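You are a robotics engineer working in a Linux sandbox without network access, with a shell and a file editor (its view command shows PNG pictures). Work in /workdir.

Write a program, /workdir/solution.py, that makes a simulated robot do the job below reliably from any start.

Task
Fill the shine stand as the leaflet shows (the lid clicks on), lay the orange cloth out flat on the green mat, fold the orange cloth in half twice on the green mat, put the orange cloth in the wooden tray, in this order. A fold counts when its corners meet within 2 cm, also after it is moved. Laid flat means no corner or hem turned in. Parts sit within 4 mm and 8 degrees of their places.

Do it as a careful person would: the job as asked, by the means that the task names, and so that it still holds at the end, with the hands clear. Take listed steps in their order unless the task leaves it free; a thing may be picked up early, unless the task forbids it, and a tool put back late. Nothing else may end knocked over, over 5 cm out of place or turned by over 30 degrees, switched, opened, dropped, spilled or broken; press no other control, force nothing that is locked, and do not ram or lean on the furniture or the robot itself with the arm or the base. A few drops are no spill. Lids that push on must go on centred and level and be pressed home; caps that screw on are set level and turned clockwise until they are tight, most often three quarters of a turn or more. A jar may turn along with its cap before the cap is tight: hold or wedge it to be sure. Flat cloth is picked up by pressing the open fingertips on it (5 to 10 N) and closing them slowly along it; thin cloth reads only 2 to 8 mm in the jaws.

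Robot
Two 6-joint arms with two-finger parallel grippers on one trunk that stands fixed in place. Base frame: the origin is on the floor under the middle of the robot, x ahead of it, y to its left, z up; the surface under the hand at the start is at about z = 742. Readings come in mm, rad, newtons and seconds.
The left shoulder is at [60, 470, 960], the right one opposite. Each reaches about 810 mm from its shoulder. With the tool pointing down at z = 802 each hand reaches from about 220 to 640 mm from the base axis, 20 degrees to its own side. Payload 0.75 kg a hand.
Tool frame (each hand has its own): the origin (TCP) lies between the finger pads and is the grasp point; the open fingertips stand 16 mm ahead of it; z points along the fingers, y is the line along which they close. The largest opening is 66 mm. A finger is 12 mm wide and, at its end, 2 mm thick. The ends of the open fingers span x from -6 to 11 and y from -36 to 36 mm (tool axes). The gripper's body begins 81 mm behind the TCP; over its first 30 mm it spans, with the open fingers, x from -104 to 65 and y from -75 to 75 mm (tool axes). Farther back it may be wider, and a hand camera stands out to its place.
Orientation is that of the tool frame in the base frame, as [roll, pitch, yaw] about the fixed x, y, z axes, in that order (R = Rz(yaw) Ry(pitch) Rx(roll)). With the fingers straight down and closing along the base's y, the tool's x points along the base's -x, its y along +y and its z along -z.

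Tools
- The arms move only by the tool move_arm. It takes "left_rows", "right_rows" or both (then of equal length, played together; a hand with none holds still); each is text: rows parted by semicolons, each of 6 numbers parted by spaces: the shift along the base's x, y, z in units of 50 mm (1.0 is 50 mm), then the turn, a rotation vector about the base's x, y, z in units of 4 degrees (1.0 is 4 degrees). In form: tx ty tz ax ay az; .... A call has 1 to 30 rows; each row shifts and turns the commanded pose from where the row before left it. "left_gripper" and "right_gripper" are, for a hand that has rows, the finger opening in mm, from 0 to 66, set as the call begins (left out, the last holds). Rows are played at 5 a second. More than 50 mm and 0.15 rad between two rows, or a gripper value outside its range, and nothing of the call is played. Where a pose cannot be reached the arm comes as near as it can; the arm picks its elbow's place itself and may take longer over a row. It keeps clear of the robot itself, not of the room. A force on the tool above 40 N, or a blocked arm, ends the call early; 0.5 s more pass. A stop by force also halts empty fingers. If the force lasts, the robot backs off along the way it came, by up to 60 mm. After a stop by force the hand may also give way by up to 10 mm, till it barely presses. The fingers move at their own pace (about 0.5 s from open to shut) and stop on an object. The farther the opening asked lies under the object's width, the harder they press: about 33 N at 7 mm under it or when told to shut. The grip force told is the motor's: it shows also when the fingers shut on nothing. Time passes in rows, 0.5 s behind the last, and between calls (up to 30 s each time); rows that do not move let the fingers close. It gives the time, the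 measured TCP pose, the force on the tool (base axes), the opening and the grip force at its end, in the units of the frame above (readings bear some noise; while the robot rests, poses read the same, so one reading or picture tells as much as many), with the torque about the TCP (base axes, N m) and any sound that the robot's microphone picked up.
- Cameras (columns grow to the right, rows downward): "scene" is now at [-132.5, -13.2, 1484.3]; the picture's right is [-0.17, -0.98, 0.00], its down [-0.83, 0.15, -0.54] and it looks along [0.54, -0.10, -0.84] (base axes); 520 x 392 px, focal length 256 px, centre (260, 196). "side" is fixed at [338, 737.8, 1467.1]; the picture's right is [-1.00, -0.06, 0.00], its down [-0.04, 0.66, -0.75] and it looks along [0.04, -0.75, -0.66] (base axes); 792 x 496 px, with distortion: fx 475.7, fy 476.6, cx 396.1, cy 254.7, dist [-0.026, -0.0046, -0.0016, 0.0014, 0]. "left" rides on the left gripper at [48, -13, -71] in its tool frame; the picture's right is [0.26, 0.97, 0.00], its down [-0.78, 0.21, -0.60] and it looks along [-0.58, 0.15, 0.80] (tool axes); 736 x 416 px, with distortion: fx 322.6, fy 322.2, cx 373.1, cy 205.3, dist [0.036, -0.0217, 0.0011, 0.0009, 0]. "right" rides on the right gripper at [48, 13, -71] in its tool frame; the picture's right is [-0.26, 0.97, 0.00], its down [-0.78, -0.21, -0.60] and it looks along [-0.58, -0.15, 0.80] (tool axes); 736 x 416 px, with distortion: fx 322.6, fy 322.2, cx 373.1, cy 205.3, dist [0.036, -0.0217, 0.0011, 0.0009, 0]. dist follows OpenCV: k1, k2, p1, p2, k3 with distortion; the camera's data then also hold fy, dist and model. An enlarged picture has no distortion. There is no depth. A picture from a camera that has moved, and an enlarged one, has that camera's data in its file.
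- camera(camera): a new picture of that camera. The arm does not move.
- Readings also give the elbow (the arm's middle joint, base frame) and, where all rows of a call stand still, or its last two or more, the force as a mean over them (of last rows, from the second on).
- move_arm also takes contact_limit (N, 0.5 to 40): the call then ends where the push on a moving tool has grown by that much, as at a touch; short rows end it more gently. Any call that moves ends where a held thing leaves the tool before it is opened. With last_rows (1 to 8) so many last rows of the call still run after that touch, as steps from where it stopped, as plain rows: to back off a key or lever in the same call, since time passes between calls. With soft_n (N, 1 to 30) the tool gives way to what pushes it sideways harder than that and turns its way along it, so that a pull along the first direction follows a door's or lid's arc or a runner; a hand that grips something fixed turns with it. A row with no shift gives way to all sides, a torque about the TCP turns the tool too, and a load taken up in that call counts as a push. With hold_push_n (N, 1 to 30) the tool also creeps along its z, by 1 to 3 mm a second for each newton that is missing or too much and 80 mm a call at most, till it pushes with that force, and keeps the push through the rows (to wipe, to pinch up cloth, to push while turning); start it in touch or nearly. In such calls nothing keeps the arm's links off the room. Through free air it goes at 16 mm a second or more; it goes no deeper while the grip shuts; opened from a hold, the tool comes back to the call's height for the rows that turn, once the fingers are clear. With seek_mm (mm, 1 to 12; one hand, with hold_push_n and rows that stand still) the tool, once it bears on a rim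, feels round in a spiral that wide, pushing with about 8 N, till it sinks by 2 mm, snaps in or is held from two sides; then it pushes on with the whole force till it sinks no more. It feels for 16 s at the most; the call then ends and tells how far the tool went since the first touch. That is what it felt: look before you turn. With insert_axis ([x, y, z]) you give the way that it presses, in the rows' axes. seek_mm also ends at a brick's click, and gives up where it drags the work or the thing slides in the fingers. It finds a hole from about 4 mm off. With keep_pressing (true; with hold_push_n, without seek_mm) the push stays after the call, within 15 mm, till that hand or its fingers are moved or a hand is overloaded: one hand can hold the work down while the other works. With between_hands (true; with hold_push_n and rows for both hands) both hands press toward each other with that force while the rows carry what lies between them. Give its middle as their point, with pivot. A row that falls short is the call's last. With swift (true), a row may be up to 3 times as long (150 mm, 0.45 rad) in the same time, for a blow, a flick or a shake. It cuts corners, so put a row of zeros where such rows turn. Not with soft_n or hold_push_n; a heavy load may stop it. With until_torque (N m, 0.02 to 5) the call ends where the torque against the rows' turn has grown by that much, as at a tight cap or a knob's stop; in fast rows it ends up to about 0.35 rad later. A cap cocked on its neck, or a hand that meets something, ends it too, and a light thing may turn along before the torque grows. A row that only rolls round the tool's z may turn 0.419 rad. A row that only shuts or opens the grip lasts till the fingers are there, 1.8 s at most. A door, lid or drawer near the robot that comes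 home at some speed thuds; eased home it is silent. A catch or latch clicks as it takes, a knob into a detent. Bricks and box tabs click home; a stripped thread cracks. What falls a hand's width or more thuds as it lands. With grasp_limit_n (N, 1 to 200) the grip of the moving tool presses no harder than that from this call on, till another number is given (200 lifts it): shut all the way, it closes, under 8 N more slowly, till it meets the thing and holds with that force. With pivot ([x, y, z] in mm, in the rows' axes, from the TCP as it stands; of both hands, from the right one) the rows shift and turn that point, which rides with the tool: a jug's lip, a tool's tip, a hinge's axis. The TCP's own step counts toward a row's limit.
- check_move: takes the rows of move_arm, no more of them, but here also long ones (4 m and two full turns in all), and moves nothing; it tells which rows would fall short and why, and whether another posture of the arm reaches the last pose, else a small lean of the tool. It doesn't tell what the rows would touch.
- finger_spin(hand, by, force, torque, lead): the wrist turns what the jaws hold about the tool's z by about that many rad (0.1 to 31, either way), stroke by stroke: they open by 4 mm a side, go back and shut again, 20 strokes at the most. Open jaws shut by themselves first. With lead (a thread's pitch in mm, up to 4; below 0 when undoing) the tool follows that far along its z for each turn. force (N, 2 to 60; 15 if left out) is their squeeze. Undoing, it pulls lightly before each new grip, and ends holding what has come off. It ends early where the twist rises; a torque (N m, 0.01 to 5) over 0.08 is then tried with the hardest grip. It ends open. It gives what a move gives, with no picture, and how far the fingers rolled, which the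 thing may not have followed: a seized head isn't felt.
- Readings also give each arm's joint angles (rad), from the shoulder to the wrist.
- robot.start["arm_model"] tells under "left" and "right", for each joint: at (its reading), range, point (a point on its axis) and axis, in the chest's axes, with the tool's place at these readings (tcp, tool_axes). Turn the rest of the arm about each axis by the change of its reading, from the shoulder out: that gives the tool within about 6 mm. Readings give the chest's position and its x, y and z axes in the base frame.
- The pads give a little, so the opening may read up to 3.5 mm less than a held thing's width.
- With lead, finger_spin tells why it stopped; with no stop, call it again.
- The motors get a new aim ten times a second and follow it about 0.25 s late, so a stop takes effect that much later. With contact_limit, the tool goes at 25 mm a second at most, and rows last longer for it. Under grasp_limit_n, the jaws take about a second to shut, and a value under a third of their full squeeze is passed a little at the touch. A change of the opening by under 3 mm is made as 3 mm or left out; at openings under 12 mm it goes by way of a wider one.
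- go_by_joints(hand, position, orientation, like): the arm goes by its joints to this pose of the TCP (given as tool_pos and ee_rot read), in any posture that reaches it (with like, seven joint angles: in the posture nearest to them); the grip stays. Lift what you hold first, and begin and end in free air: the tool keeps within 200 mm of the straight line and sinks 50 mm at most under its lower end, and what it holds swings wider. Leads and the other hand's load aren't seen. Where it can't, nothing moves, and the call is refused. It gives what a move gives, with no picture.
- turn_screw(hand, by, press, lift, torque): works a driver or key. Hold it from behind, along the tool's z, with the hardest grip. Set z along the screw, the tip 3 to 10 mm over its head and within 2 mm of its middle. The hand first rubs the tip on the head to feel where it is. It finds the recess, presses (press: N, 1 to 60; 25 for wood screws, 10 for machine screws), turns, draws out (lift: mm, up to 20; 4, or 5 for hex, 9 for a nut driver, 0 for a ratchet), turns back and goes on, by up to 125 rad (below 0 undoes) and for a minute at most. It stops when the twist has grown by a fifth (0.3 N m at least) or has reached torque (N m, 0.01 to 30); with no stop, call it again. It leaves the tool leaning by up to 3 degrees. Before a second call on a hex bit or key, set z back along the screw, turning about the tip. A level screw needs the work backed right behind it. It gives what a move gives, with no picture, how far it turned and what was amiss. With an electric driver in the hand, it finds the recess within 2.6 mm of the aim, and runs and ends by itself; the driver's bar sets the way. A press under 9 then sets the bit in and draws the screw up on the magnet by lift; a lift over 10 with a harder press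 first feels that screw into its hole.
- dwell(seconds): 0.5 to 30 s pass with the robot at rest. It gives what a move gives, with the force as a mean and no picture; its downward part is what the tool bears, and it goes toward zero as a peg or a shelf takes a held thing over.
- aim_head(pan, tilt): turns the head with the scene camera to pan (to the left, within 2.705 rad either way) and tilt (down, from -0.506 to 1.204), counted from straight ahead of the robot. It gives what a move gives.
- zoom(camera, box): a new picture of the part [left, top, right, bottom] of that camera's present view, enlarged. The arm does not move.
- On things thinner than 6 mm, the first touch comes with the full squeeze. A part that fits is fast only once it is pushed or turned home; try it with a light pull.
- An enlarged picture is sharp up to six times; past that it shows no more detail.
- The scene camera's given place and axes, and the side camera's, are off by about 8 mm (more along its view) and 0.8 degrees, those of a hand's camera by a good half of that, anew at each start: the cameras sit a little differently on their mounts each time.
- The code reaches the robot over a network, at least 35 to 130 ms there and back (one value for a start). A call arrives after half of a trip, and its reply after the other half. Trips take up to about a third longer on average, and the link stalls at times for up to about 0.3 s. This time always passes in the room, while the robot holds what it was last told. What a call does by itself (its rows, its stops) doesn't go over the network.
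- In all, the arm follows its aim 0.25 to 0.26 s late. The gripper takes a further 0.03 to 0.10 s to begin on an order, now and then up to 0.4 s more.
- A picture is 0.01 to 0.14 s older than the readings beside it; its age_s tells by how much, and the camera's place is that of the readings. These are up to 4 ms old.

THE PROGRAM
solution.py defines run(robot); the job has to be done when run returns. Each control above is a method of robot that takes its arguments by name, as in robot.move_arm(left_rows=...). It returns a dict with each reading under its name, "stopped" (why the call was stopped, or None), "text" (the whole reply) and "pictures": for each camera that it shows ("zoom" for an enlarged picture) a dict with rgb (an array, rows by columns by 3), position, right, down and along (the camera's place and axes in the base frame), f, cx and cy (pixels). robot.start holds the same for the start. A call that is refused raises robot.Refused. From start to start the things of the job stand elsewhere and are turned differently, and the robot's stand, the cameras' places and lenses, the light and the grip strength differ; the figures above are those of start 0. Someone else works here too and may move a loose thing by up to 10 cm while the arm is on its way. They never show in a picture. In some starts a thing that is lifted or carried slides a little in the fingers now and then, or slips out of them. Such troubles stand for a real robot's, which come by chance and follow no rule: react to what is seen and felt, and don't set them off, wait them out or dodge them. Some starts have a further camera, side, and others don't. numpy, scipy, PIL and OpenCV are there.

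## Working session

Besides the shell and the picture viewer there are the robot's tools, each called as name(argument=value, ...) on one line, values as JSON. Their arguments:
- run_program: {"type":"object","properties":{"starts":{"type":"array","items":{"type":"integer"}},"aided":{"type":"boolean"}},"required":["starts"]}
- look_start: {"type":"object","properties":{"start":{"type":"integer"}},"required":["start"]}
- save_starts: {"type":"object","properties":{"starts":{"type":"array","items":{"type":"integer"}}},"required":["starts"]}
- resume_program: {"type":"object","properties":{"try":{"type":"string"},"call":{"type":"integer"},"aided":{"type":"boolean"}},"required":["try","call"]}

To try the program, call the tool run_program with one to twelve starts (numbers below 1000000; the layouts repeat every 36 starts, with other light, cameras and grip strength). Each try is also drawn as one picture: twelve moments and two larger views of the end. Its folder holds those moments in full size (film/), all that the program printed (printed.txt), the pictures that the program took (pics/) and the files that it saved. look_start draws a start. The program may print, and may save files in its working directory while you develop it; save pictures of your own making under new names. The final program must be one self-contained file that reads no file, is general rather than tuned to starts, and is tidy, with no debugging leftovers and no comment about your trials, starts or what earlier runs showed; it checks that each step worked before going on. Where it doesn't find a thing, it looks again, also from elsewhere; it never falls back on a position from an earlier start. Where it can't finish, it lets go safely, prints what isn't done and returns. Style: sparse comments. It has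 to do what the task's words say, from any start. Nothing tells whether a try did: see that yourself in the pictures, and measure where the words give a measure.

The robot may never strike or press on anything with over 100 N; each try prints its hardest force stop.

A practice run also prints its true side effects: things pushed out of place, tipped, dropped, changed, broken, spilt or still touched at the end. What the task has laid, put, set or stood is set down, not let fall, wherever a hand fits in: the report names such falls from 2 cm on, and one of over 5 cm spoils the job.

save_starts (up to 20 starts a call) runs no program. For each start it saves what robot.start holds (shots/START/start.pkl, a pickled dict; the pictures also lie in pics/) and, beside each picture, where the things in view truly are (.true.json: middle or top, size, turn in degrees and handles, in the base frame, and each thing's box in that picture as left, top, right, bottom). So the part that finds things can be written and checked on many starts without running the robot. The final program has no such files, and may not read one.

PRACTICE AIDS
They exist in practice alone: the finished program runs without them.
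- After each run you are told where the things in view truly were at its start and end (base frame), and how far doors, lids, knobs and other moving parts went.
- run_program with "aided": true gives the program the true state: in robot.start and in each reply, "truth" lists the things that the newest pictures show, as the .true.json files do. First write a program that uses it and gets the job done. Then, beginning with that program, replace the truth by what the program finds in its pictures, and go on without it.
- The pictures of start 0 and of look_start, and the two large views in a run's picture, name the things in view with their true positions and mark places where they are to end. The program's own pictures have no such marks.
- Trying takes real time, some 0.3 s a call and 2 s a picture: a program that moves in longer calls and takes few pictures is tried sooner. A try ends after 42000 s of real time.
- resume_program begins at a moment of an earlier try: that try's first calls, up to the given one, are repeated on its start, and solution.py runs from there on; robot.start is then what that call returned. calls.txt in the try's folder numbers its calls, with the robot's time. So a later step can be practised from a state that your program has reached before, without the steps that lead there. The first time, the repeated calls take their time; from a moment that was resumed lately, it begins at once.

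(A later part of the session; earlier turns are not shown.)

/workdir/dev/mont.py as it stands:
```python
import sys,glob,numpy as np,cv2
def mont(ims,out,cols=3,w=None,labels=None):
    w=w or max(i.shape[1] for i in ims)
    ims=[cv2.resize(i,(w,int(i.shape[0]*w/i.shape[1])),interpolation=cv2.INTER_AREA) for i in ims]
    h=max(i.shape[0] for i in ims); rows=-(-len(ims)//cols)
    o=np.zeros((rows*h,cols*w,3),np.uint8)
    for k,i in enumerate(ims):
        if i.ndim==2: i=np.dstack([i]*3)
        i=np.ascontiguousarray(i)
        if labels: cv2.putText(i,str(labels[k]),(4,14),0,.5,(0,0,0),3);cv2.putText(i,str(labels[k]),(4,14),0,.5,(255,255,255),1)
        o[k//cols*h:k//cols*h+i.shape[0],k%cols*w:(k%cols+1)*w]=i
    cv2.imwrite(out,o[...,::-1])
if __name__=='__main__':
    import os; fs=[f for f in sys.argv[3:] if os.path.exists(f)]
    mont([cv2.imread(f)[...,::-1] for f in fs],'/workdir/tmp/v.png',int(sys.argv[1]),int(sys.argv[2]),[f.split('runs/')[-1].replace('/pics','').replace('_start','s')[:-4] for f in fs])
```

View /workdir/runs/139_start972/film.png

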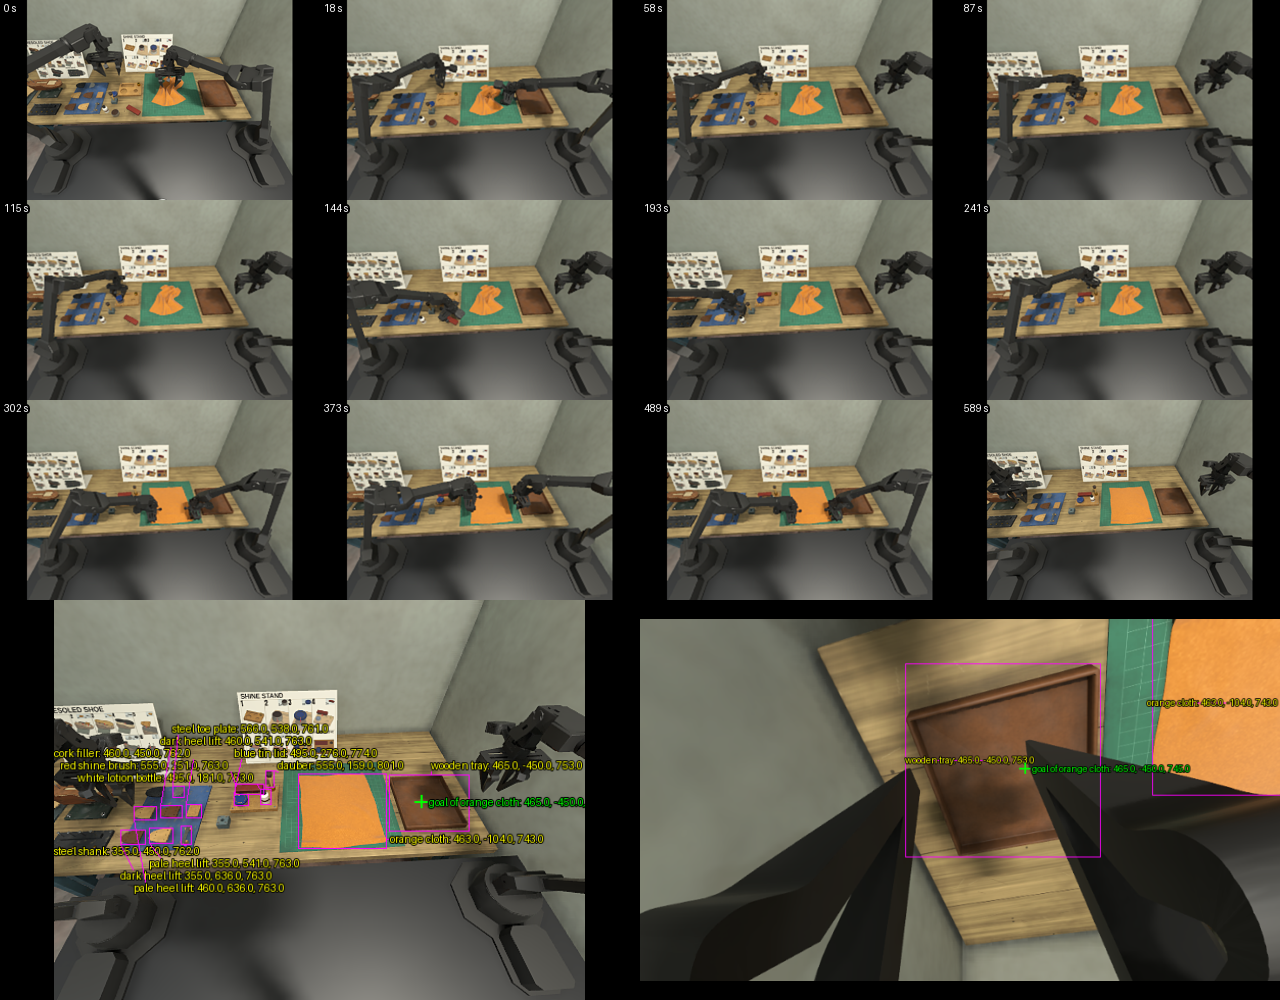

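View /workdir/runs/139_start981/film.png

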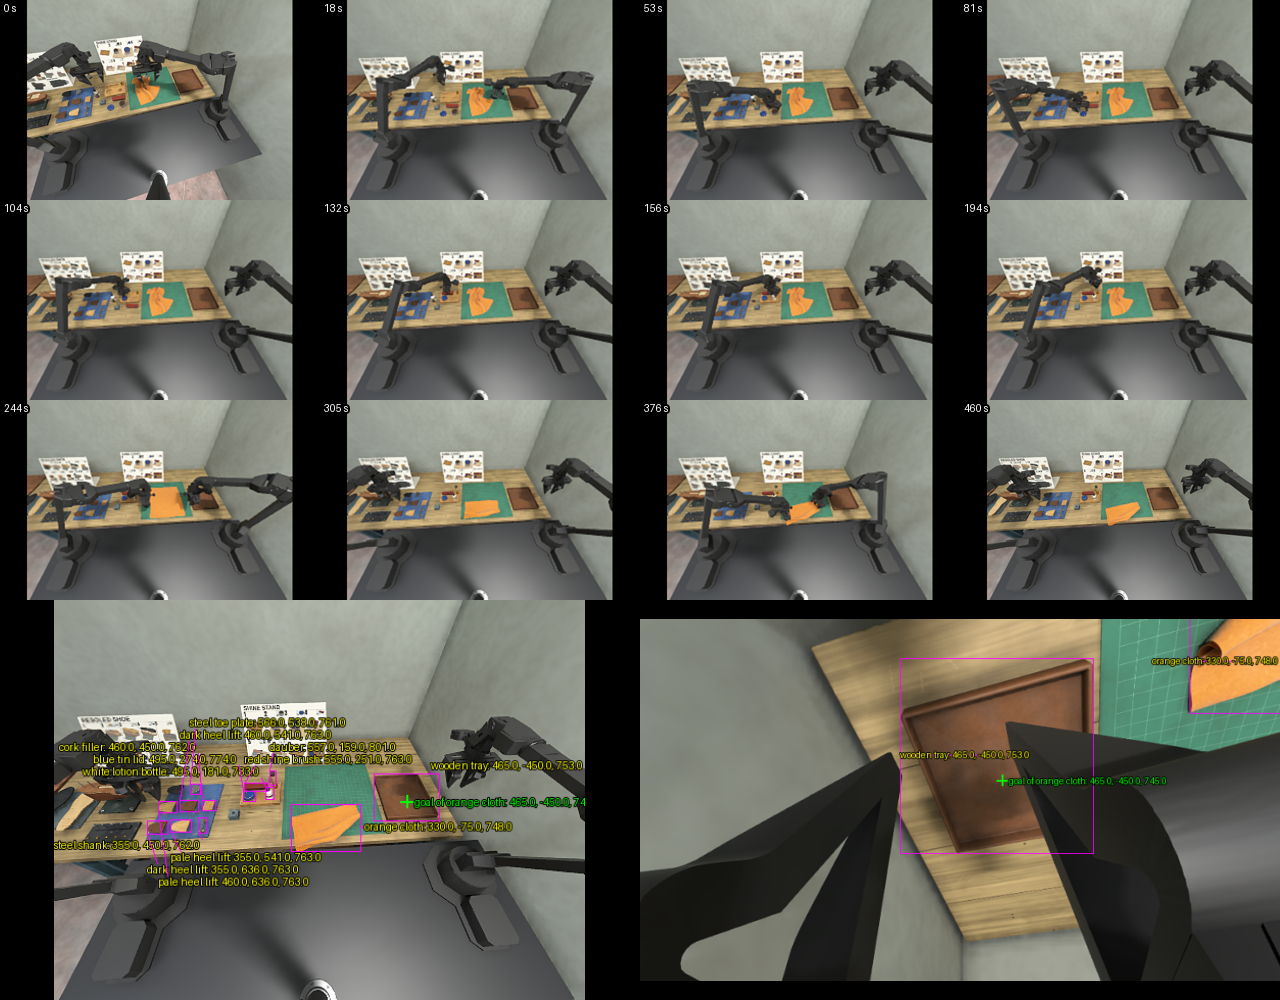

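```bash
cd /workdir && ls runs/139_start972 runs/139_start972/pics | tail -70; grep -n "zoom\|aim_head" runs/139_start972/calls.txt | tail -60 | cut -c1-200
```

```text
250_zoom.json
250_zoom.png
254_zoom.json
254_zoom.png
261_zoom.json
261_zoom.png
265_zoom.json
265_zoom.png
270_zoom.json
270_zoom.png
275_zoom.json
275_zoom.png
281_zoom.json
281_zoom.png
286_zoom.json
286_zoom.png
291_zoom.json
291_zoom.png
295_zoom.json
295_zoom.png
302_zoom.json
302_zoom.png
306_zoom.json
306_zoom.png
309_zoom.json
309_zoom.png
314_zoom.json
314_zoom.png
320_zoom.json
320_zoom.png
324_zoom.json
324_zoom.png
331_zoom.json
331_zoom.png
335_zoom.json
335_zoom.png
339_zoom.json
339_zoom.png
344_zoom.json
344_zoom.png
350_zoom.json
350_zoom.png
354_zoom.json
354_zoom.png
360_zoom.json
360_zoom.png
364_zoom.json
364_zoom.png
369_zoom.json
369_zoom.png
373_zoom.json
373_zoom.png
378_zoom.json
378_zoom.png
382_zoom.json
382_zoom.png
387_zoom.json
387_zoom.png
391_zoom.json
391_zoom.png
396_zoom.json
396_zoom.png
400_zoom.json
400_zoom.png
404_zoom.json
404_zoom.png
408_zoom.json
408_zoom.png
415_zoom.json
415_zoom.png
35:35 45.5 s zoom
44:44 60.7 s zoom
45:45 61.2 s zoom
60:60 87.0 s zoom
70:70 99.1 s zoom
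71:71 99.2 s zoom
81:81 114.9 s zoom
97:97 136.8 s zoom
98:98 136.9 s zoom
107:107 152.6 s zoom
118:118 166.8 s zoom
119:119 166.9 s zoom
125:125 178.9 s zoom
142:142 204.3 s zoom
153:153 218.7 s zoom
154:154 218.8 s zoom
163:163 232.3 s zoom
175:175 248.7 s zoom
176:176 248.8 s zoom
181:181 255.2 s zoom
194:194 281.8 s zoom
197:197 286.7 s zoom
201:201 295.3 s zoom
207:207 303.6 s zoom
211:211 312.1 s zoom
216:216 319.0 s zoom
220:220 327.7 s zoom
226:226 335.9 s zoom
230:230 344.5 s zoom
235:235 351.0 s zoom
239:239 359.7 s zoom
245:245 367.4 s zoom
249:249 376.1 s zoom
254:254 382.9 s zoom
258:258 391.4 s zoom
264:264 399.0 s zoom
268:268 407.5 s zoom
271:271 412.1 s zoom
275:275 420.6 s zoom
281:281 428.3 s zoom
285:285 436.9 s zoom
291:291 445.0 s zoom
295:295 453.5 s zoom
299:299 459.1 s zoom
303:303 467.6 s zoom
309:309 475.2 s zoom
313:313 483.7 s zoom
318:318 490.4 s zoom
322:322 498.9 s zoom
327:327 505.4 s zoom
331:331 513.9 s zoom
335:335 519.6 s zoom
339:339 528.2 s zoom
344:344 534.8 s zoom
348:348 543.4 s zoom
352:352 549.0 s zoom
356:356 557.5 s zoom
360:360 563.3 s zoom
364:364 571.8 s zoom
370:370 579.4 s zoom
```

```bash
cd /workdir && ls runs/139_start981/pics | tail -40; tail -125 runs/139_start981/calls.txt | cut -c1-130
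```

```text
184_zoom.json
184_zoom.png
199_zoom.json
199_zoom.png
202_zoom.json
202_zoom.png
209_zoom.json
209_zoom.png
214_zoom.json
214_zoom.png
223_zoom.json
223_zoom.png
231_zoom.json
231_zoom.png
233_zoom.json
233_zoom.png
238_zoom.json
238_zoom.png
249_zoom.json
249_zoom.png
255_zoom.json
255_zoom.png
268_zoom.json
268_zoom.png
274_zoom.json
274_zoom.png
285_zoom.json
285_zoom.png
291_zoom.json
291_zoom.png
303_zoom.json
303_zoom.png
309_zoom.json
309_zoom.png
321_zoom.json
321_zoom.png
329_zoom.json
329_zoom.png
337_zoom.json
337_zoom.png
179 247.4 s zoom
180 251.2 s move_arm
181 252.2 s move_arm
182 253.2 s move_arm
183 254.2 s move_arm
184 254.2 s zoom
185 255.4 s move_arm
186 256.5 s move_arm
187 257.7 s move_arm
188 258.9 s move_arm
189 262.1 s move_arm
190 264.6 s move_arm
191 268.9 s move_arm
192 268.9 s zoom
193 272.3 s move_arm
194 273.9 s move_arm
195 275.2 s move_arm
196 276.4 s move_arm
197 278.8 s move_arm
198 282.3 s move_arm
199 282.4 s zoom
200 283.2 s move_arm
201 283.2 s zoom
202 287.3 s move_arm
203 288.3 s move_arm
204 289.2 s move_arm
205 289.3 s zoom
206 290.7 s move_arm
207 291.6 s move_arm
208 292.8 s move_arm
209 294.0 s move_arm
210 294.8 s move_arm
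211 296.0 s move_arm
212 298.6 s move_arm
213 301.2 s move_arm
214 304.6 s move_arm
215 304.6 s zoom
216 308.6 s move_arm
217 309.7 s move_arm
218 310.7 s move_arm
219 311.7 s move_arm
220 312.6 s move_arm
221 312.7 s zoom
222 313.9 s move_arm
223 314.8 s move_arm
224 320.6 s move_arm
225 322.2 s move_arm
226 323.0 s go_by_joints
227 323.8 s go_by_joints
228 324.5 s move_arm
229 325.3 s move_arm
230 327.9 s move_arm
231 330.4 s move_arm
232 333.8 s move_arm
233 333.9 s zoom
234 338.1 s move_arm
235 339.1 s move_arm
236 340.0 s move_arm
237 341.0 s move_arm
238 341.0 s zoom
239 342.2 s move_arm
240 343.2 s move_arm
241 348.9 s move_arm
242 350.1 s move_arm
243 350.9 s move_arm
244 352.1 s move_arm
245 354.7 s move_arm
246 357.3 s move_arm
247 360.9 s move_arm
248 360.9 s zoom
249 365.4 s move_arm
250 366.4 s move_arm
251 367.4 s move_arm
252 368.4 s move_arm
253 369.3 s move_arm
254 369.4 s zoom
255 370.6 s move_arm
256 371.5 s move_arm
257 373.3 s move_arm
258 374.5 s move_arm
259 375.2 s move_arm
260 376.5 s move_arm
261 379.1 s move_arm
262 381.6 s move_arm
263 384.6 s go_by_joints
264 387.1 s move_arm
265 387.2 s zoom
266 391.6 s move_arm
267 392.6 s move_arm
268 393.5 s move_arm
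269 394.5 s move_arm
270 395.5 s move_arm
271 395.5 s zoom
272 396.7 s move_arm
273 397.9 s move_arm
274 400.0 s move_arm
275 401.2 s move_arm
276 402.0 s move_arm
277 403.2 s move_arm
278 405.8 s move_arm
279 408.4 s move_arm
280 411.4 s go_by_joints
281 413.9 s move_arm
282 414.0 s zoom
283 420.6 s move_arm
284 422.0 s move_arm
285 422.8 s go_by_joints
286 423.6 s go_by_joints
287 426.5 s go_by_joints
288 428.9 s move_arm
289 428.9 s zoom
290 435.6 s move_arm
291 436.9 s move_arm
292 437.7 s go_by_joints
293 438.5 s go_by_joints
294 441.4 s go_by_joints
295 443.8 s move_arm
296 443.9 s zoom
297 450.5 s move_arm
298 451.9 s move_arm
299 452.6 s go_by_joints
300 453.4 s go_by_joints
301 456.4 s go_by_joints
302 458.7 s move_arm
303 459.5 s move_arm
```

```bash
cd /workdir && cat src/core.py | sed -n 150,531p
```

```text
    def placed(self, pose):
        view = copy.copy(self)
        view.pose = pose
        return view

    def moved(self, twist):
        return self.placed(self.pose.moved(twist))

    def project(self, points):
        local = self.pose.local(points)
        depth = np.maximum(local[..., 2], 1e-3)
        x, y = local[..., 0] / depth, local[..., 1] / depth
        if self.dist.any():
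            k1, k2, p1, p2, k3 = self.dist
            r = np.minimum(x * x + y * y, 2.2)
            gain = 1 + r * (k1 + r * (k2 + r * k3))
            a, b = np.clip(x, -2, 2), np.clip(y, -2, 2)
            x = x * gain + 2 * p1 * a * b + p2 * (r + 2 * a * a)
            y = y * gain + p1 * (r + 2 * b * b) + 2 * p2 * a * b
        return np.stack([x, y], -1) * self.focal + self.centre

    def rays(self, pixels):
        flat = (np.asarray(pixels, float) - self.centre) / self.focal
        if self.dist.any():
            flat = cv2.undistortPoints(flat.reshape(-1, 1, 2), np.eye(3), self.dist).reshape(flat.shape)
        return np.concatenate([flat, np.ones(flat.shape[:-1] + (1,))], -1) @ self.pose.R.T

    def on_level(self, pixels, z):
        return meet_level(self.pose.p, self.rays(pixels), z)

    def inside(self, pixels, margin=0):
        return ((pixels >= margin) & (pixels <= self.size - 1 - margin)).all(-1)

    def scale(self, points):
        """Pixels to the millimetre."""
        return self.focal[0] / np.maximum(self.pose.local(points)[..., 2], 1.0)

    def across(self, points, tangents):
        """Pixels of points on a curve, and the curve's normals in the picture."""
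        pixels = self.project(points)
        along = unit(self.project(points + 0.2 * tangents) - pixels)
        return pixels, np.c_[-along[:, 1], along[:, 0]]


def sample(image, pixels):
    shape = pixels.shape[:-1]
    grid = np.clip(pixels, -9999, 9999).reshape(-1, shape[-1], 2).astype(np.float32)
    values = cv2.remap(image, grid[..., 0], grid[..., 1], cv2.INTER_LINEAR, borderMode=cv2.BORDER_REPLICATE)
    return values.reshape(shape + image.shape[2:])


def blur(image, sigma):
    return cv2.GaussianBlur(image.astype(np.float32), (0, 0), sigma)


def disc(radius):
    return cv2.getStructuringElement(cv2.MORPH_ELLIPSE, (2 * int(radius) + 1,) * 2)


def profiles(image, pixels, normals, offsets, spread=(0,)):
    """The image across a curve at each of its pixels, averaged a little along it."""
    along = np.c_[normals[:, 1], -normals[:, 0]][:, None]
    lines = pixels[:, None] + offsets[:, None] * normals[:, None]
    return np.mean([sample(image, lines + step * along) for step in spread], 0)


def peaks(scores, offsets):
    """Offset and height of the highest peak in each row."""
    best = np.clip(scores.argmax(1), 1, len(offsets) - 2)
    a, b, c = (scores[np.arange(len(scores)), best + k] for k in (-1, 0, 1))
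    part = np.clip(0.5 * (a - c) / np.minimum(a - 2 * b + c, -1e-9), -1, 1)
    return offsets[best] + part * (offsets[1] - offsets[0]), np.where((b >= a) & (b >= c), b, 0)


def greenness(rgb):
    smooth = blur(rgb, 0.7) + 6
    red, green, blue = np.moveaxis(smooth, -1, 0)
    return (green - red - 2 * np.maximum(blue - 1.15 * green, 0)) / (green + red)


def largest_blob(mask):
    count, labels, stats, _ = cv2.connectedComponentsWithStats(mask.astype(np.uint8))
    if count < 2:
        return np.zeros(mask.shape, np.uint8)
    return (labels == 1 + stats[1:, cv2.CC_STAT_AREA].argmax()).astype(np.uint8)


def outline(mask):
    contours = cv2.findContours(mask.astype(np.uint8), cv2.RETR_EXTERNAL, cv2.CHAIN_APPROX_NONE)[0]
    return max(contours, key=cv2.contourArea)[:, 0].astype(float)


def solve(residuals, start, scale, **options):
    """Robust least squares with steps sized by scale."""
    scale = np.asarray(scale, float)

    def jacobian(x):
        here = residuals(x)
        return np.array([(residuals(x + step) - here) / step.sum() for step in np.diag(scale * 0.1)]).T

    options = {"loss": "soft_l1", "max_nfev": 25, "xtol": 1e-4, "ftol": 1e-5, **options}
    return least_squares(residuals, start, jacobian, x_scale=scale, **options)


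# ---------------------------------------------------------------- arms

UPPER_ARM, ELBOW_OFFSET, FOREARM, HAND = 305.85, 0.196, 300.0, 200.0
STIFFNESS = np.array([300e3, 300e3, 220e3, 100e3, 100e3, 30e3])  # N mm / rad
FINGERTIP = np.array([3.0, 0.0, 16.0])
# Calibration: joint zeros, camera shift and turn on its mount, shift of the shoulder.
CALIBRATION_SPREAD = np.array([0.025, 0.01, 0.01, 0.05, 0.04, 0.05, 4, 4, 4, 0.008, 0.008, 0.008, 14, 14, 2.5])


class Arm:
    def __init__(self, side, start):
        self.side = side
        model = start["arm_model"][side]
        self.shoulder = np.round(np.add(model["point"][1], start["chest position"]))
        self.sense = np.sign(model["axis"][0][2])
        self.limits = np.delete(model["range"], 2, 0)
        self.calibration = np.zeros(15)
        # How far each joint's command has to lead it while it turns backward, and forward.
        self.lead = np.array([[-3, -26, -23, -4, -5, -8], [3, -4, 0, 4, 5, 8]]) / 1000
        self.drift = np.zeros(6)
        self.push = np.zeros(3)
        self.read(start)
        self.mount_as_read = self.reading.inverse() @ View(start["pictures"][side]).pose
        self.command = self.reading
        self.aim = self.pose

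    def read(self, reply):
        axes = Rotation.from_euler("xyz", reply[self.side + "_ee_rot"]).as_matrix()
        self.reading = Pose(reply[self.side + "_tool_pos"], axes)
        self.cocked = reply[self.side + "_joint angles"][5] < 0  # the wrist is bent back
        self.joints = self.inverse(self.reading)
        self.opening = reply[self.side + "_opening"]
        self.force = np.array(reply.get(self.side + "_mean force", reply[self.side + "_force"]))

    def chain(self, q):
        """Tool pose, and a point and the direction of each joint's axis."""
        waist = rot_z(self.sense * q[0])
        elbow = self.shoulder + waist @ rot_y(q[1] + ELBOW_OFFSET) @ UP * UPPER_ARM
        forearm = waist @ rot_y(q[1] + q[2]) @ rot_z(self.sense * q[3])
        wrist = elbow + forearm[:, 2] * FOREARM
        axes = forearm @ rot_y(q[4]) @ rot_z(self.sense * q[5])
        points = [self.shoulder, self.shoulder, elbow, wrist, wrist, wrist]
        directions = [self.sense * UP, waist[:, 1], waist[:, 1], self.sense * forearm[:, 2],
                      forearm[:, 1], self.sense * axes[:, 2]]
        return Pose(wrist + axes[:, 2] * HAND, axes), np.array(points), np.array(directions)

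    def forward(self, q):
        return self.chain(q)[0]

    def inverse(self, pose):
        wrist = pose.p - pose.R[:, 2] * HAND - self.shoulder
        span = min(norm(wrist), UPPER_ARM + FOREARM - 0.01)
        lift = np.arccos((span ** 2 + UPPER_ARM ** 2 - FOREARM ** 2) / (2 * span * UPPER_ARM))
        bend = np.arccos((span ** 2 - UPPER_ARM ** 2 - FOREARM ** 2) / (2 * UPPER_ARM * FOREARM))
        q0 = heading(wrist)
        q1 = np.arctan2(norm(wrist[:2]), wrist[2]) - lift - ELBOW_OFFSET
        q2 = bend + ELBOW_OFFSET
        m = (rot_z(q0) @ rot_y(q1 + q2)).T @ pose.R
        q3, q4, q5 = heading(m[:, 2]), np.arccos(np.clip(m[2, 2], -1, 1)), np.arctan2(m[2, 1], -m[2, 0])
        if self.cocked:
            q3, q4, q5 = wrap(q3 + np.pi), -q4, wrap(q5 + np.pi)
        return np.array([self.sense * q0, q1, q2, self.sense * q3, q4, self.sense * q5])

    def true_pose(self, q, calibration):
        return self.forward(q + calibration[:6]).shifted(calibration[12:])

    def mount(self, calibration):
        return self.mount_as_read.moved(calibration[6:12])

    def camera(self, q, calibration):
        return self.true_pose(q, calibration) @ self.mount(calibration)

    @property
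    def pose(self):
        return self.true_pose(self.joints, self.calibration)

    def joints_for(self, pose):
        return self.inverse(pose.shifted(-self.calibration[12:])) - self.calibration[:6]

    def reaches(self, pose, margin=12.0):
        wrist = pose.p - pose.R[:, 2] * HAND - self.calibration[12:]
        return norm(wrist - self.shoulder) < UPPER_ARM + FOREARM - margin

    def overreach(self, wrists, ways):
        """By about how many mm the wrist's places, with the tool along ways, lie beyond easy reach."""
        wrists = wrists - self.shoulder - self.calibration[12:]
        span, out = norm(wrists), unit(wrists * [1, 1, 0])
        lift = np.arccos(np.minimum(span / (UPPER_ARM + FOREARM), 1))
        pitch = np.arccos(wrists[..., 2] / span)
        forearm = out * np.sin(pitch + lift)[..., None] + UP * np.cos(pitch + lift)[..., None]
        bend = np.arccos(np.clip((forearm * ways).sum(-1), -1, 1))
        return np.max([0 * span, span - UPPER_ARM - FOREARM + 17, 200 * (0.2 - bend),
                       150 * (pitch - lift - ELBOW_OFFSET - self.calibration[1] - self.limits[1, 1] + 0.04)], 0)

    def can_take(self, pose):
        q = self.joints_for(pose)
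        return (self.reaches(pose) and q[4] > 0.25
                and (q > self.limits[:, 0] + 0.08).all() and (q < self.limits[:, 1] - 0.08).all())

    def outward(self, point):
        return heading(np.asarray(point) - self.shoulder)

    def tool(self, point, yaw, lean=0.0):
        """The tool at point, turned by yaw, its fingers leaning away from the shoulder."""
        out = self.outward(point)
        return Pose(point, rot_z(out) @ rot_y(-lean) @ rot_z(yaw - out) @ TOOL_DOWN)

    @property
    def home(self):
        return self.tool(self.shoulder + [230, 0, 70], 0.0)

    def eased(self, pose, margin=14.0):
        """The pose, leaning further where the arm would not reach it."""
        lean = rot(0.03 * np.cross(towards(self.outward(pose.p)), UP))
        for _ in range(50):
            if not self.reaches(pose, margin):
                pose = Pose(pose.p, lean @ pose.R)
        return pose

    def unwound(self, pose):
        """The pose, rolled back where the last joint would come to its end."""
        roll = self.joints[5] + wrap(self.joints_for(pose)[5] - self.joints[5])
        excess = roll - np.clip(roll, *(self.limits[5] + [0.07, -0.07]))
        return pose.turned(-self.sense * excess)

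    def easy_tool(self, point, yaw, lean=0.0):
        return self.eased(self.tool(point, yaw, lean), 25)

    def straightened(self, pose, bend):
        """The pose, swung about the fingertips till the wrist is bent by just that much."""
        tip = pose.apply(FINGERTIP)
        line, long = tip - self.shoulder - self.calibration[12:], FOREARM + HAND + FINGERTIP[2]
        steeper = np.arccos((norm(line) ** 2 + long ** 2 - UPPER_ARM ** 2) / (2 * norm(line) * long))
        way = rot((steeper + bend * FOREARM / long) * unit(np.cross(UP, line))) @ unit(line)
        axes = rot(unit(np.cross(pose.R[:, 2], way)) * np.arccos(pose.R[:, 2] @ way)) @ pose.R
        return Pose(tip - axes @ FINGERTIP, axes)

    def give(self, pose):
        """How far each joint yields to a force at the tool."""
        _, points, directions = self.chain(self.joints_for(pose))
        return np.cross(directions, pose.p - points) / STIFFNESS[:, None]

    def straining(self, pose, force):
        """The pose to aim at so as to push with force while held at pose."""
        return self.true_pose(self.joints_for(pose) + self.give(pose) @ force, self.calibration)

    def row(self, pose, push):
        """The next row, allowing for the sag, friction and give of the joints."""
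        q, levers = self.joints_for(pose), self.give(pose)
        change = q - self.joints_for(self.aim) + levers @ (push - self.push)
        self.drift = np.clip(self.drift + change / 0.0015, -1, 1)
        backward, forward = self.lead[0] - [0, 0.02 * (np.sin(q[1]) - 0.2), 0, 0, 0, 0], self.lead[1]
        lead = backward + (forward - backward) * (self.drift + 1) / 2
        twist = self.command.twist_to(self.forward(q + lead + levers @ push))
        twist /= max(1, norm(twist[:3]) / 49.5, norm(twist[3:]) / 0.148)
        self.command, self.aim, self.push = self.command.moved(twist), pose, push
        return " ".join("%.5f" % v for v in np.r_[twist[:3] / 50, np.degrees(twist[3:]) / 4])

    def learn(self):
        """Adapts the leads to what a move in free air fell short by."""
        miss = np.clip(self.joints_for(self.aim) - self.joints, -0.008, 0.008)
        self.lead += 0.45 * miss * np.array([self.drift < -0.7, self.drift > 0.7])

    def aim_anew(self):
        """Lets the next move begin where the tool really is."""
        self.aim, self.drift = self.pose, np.zeros(6)

    def restart(self, command):
        self.aim_anew()
        self.command, self.push = command, np.zeros(3)

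    def line(self, start, goal, count):
        """Poses along a straight line; the tool turns the way that the wrist allows."""
        def split(pose):
            swing = np.cross(-UP, pose.R[:, 2])
            swing = unit(swing) * np.arccos(np.clip(-pose.R[2, 2], -1, 1))
            out = self.outward(pose.p)
            return np.r_[pose.p, swing, out + wrap(Pose(pose.p, rot(-swing) @ pose.R).yaw - out)]

        a, b = split(start), split(goal)
        if abs(wrap(b[6] - a[6])) < 1:
            b[6] = a[6] + wrap(b[6] - a[6])
        count = max(count, int(np.ceil(norm((b - a)[3:]) / 0.125)))
        return [Pose(v[:3], rot(v[3:6]) @ rot_z(v[6]) @ TOOL_DOWN) for v in np.linspace(a, b, count + 1)[1:]]


class Rig:
    """The robot, in a frame in which the mat lies level."""

    def __init__(self, robot):
        self.robot = robot
        self.left, self.right = self.arms = [Arm(side, robot.start) for side in ("left", "right")]
        self.head, self.obstacles = None, []
        self.reply = robot.start
        self.snaps = 0

    def take(self, reply):
        self.reply = reply
        self.snaps += any(line.startswith("heard") and ("snap" in line or "click" in line)
                          for line in reply["text"].splitlines())
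        for arm in self.arms:
            arm.read(reply)
        return reply

    def play(self, paths, grip=None, push=None, free=True, **options):
        """Plays equally long lists of poses; each hand's push (N) goes over to push on the way."""
        count = len(next(iter(paths.values())))
        pushes = {arm: np.linspace(arm.push, np.zeros(3) if push is None else push, count + 1)[1:] for arm in paths}
        for first in range(0, count, 30):
            call = dict(options)
            for arm, poses in paths.items():
                rows = map(arm.row, poses[first:first + 30], pushes[arm][first:first + 30])
                call[arm.side + "_rows"] = ";".join(rows)
                if grip is not None:
                    call[arm.side + "_gripper"] = float(grip[arm] if isinstance(grip, dict) else grip)
            reply = self.take(self.robot.move_arm(**call))
            if reply["stopped"] or "out of reach" in reply["text"]:
                for arm in paths:
                    self.jump(arm, arm.pose.shifted(2 * UP), arm.cocked)
                return False
        if free and push is None:
            for arm in paths:
                arm.learn()
        return True

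    def move(self, routes, step=40.0, rows=1, rest=0, **options):
        """Moves each hand through its list of poses in straight lines, step mm a row."""
        paths = {arm: [arm.aim] for arm in routes}
        for goals in zip(*routes.values()):
            legs = [(arm, paths[arm][-1], goal) for arm, goal in zip(routes, goals)]
            count = max(len(arm.line(a, b, max(rows, int(np.ceil(norm(b.p - a.p) / step))))) for arm, a, b in legs)
            for arm, a, b in legs:
                paths[arm] += arm.line(a, b, count)
        return self.play({arm: path[1:] + path[-1:] * rest for arm, path in paths.items()}, **options)

    def settle(self, goals, tolerance=1.0, tries=4):
        """Corrects the hands in free air until they are at their goals."""
        for _ in range(tries):
            off = [arm for arm, goal in goals.items()
                   if norm(arm.pose.twist_to(goal) * [1, 1, 0.5, 50, 50, 20]) > tolerance]
            if not off:
                break
            for arm in off:
                arm.aim_anew()
            self.move({arm: [goals[arm]] for arm in off}, step=10, rest=1)

    def jump(self, arm, pose, cocked=False):
        """An absolute move, after which the commanded pose is known."""
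        arm.cocked = cocked
        q = arm.joints_for(pose) + arm.lead.mean(0)
        command = arm.forward(q)
        try:
            done = not self.take(self.robot.go_by_joints(
                hand=arm.side, position=command.p.tolist(), like=np.insert(q, 2, 0).tolist(),
                orientation=Rotation.from_matrix(command.R).as_euler("xyz").tolist()))["stopped"]
        except self.robot.Refused:
            done = False
            arm.read(self.reply)
        arm.restart(command if done else arm.reading)
        return done

    def jump_near(self, arm, pose, cocked=False):
        shifts = [0, 0, 0], [0, -30, 40], [30, -60, 80], [-40, 0, 100]
        return any(self.jump(arm, pose.shifted(shift), cocked) for shift in shifts)

    def park(self, *arms):
        for arm in arms or self.arms:
            if arm.cocked or abs(arm.joints[3] + arm.joints[5]) > 2.8:
                self.jump_near(arm, arm.home)
        self.move({arm: [arm.home] for arm in arms or self.arms})

    def head_view(self, point, radius):
        """An enlarged picture from the head that reaches radius mm to each side of point."""
        size = self.head.size
        half = np.minimum(radius * self.head.scale(point) * size / size[0], size / 2)
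        centre = np.clip(self.head.project(point), half, size - half)
        box = [float(v) for v in np.r_[centre - half, centre + half]]
        return View(self.robot.zoom(camera="scene", box=box)["pictures"]["zoom"]).placed(self.head.pose)
```

```bash
cd /workdir && python3 dev/mont.py 2 700 runs/139_start972/pics/{250,254,261,265}_zoom.png && cp tmp/v.png tmp/v1.png; python3 dev/mont.py 4 420 runs/139_start981/pics/{199,202,209,214,223,231,233,238,249,255,268,274,285,291,303,309}_zoom.png && cp tmp/v.png tmp/v2.png; cat runs/139_start972/pics/250_zoom.json
```

```text
{"position": [-123.9, -4.7, 1493.5], "right": [-0.0571, -0.9984, 0.0], "down": [-0.7695, 0.044, -0.6371], "along": [0.6361, -0.0364, -0.7708], "f": 944.8, "cx": 187.6, "cy": 170.7, "age_s": 0.029}
```

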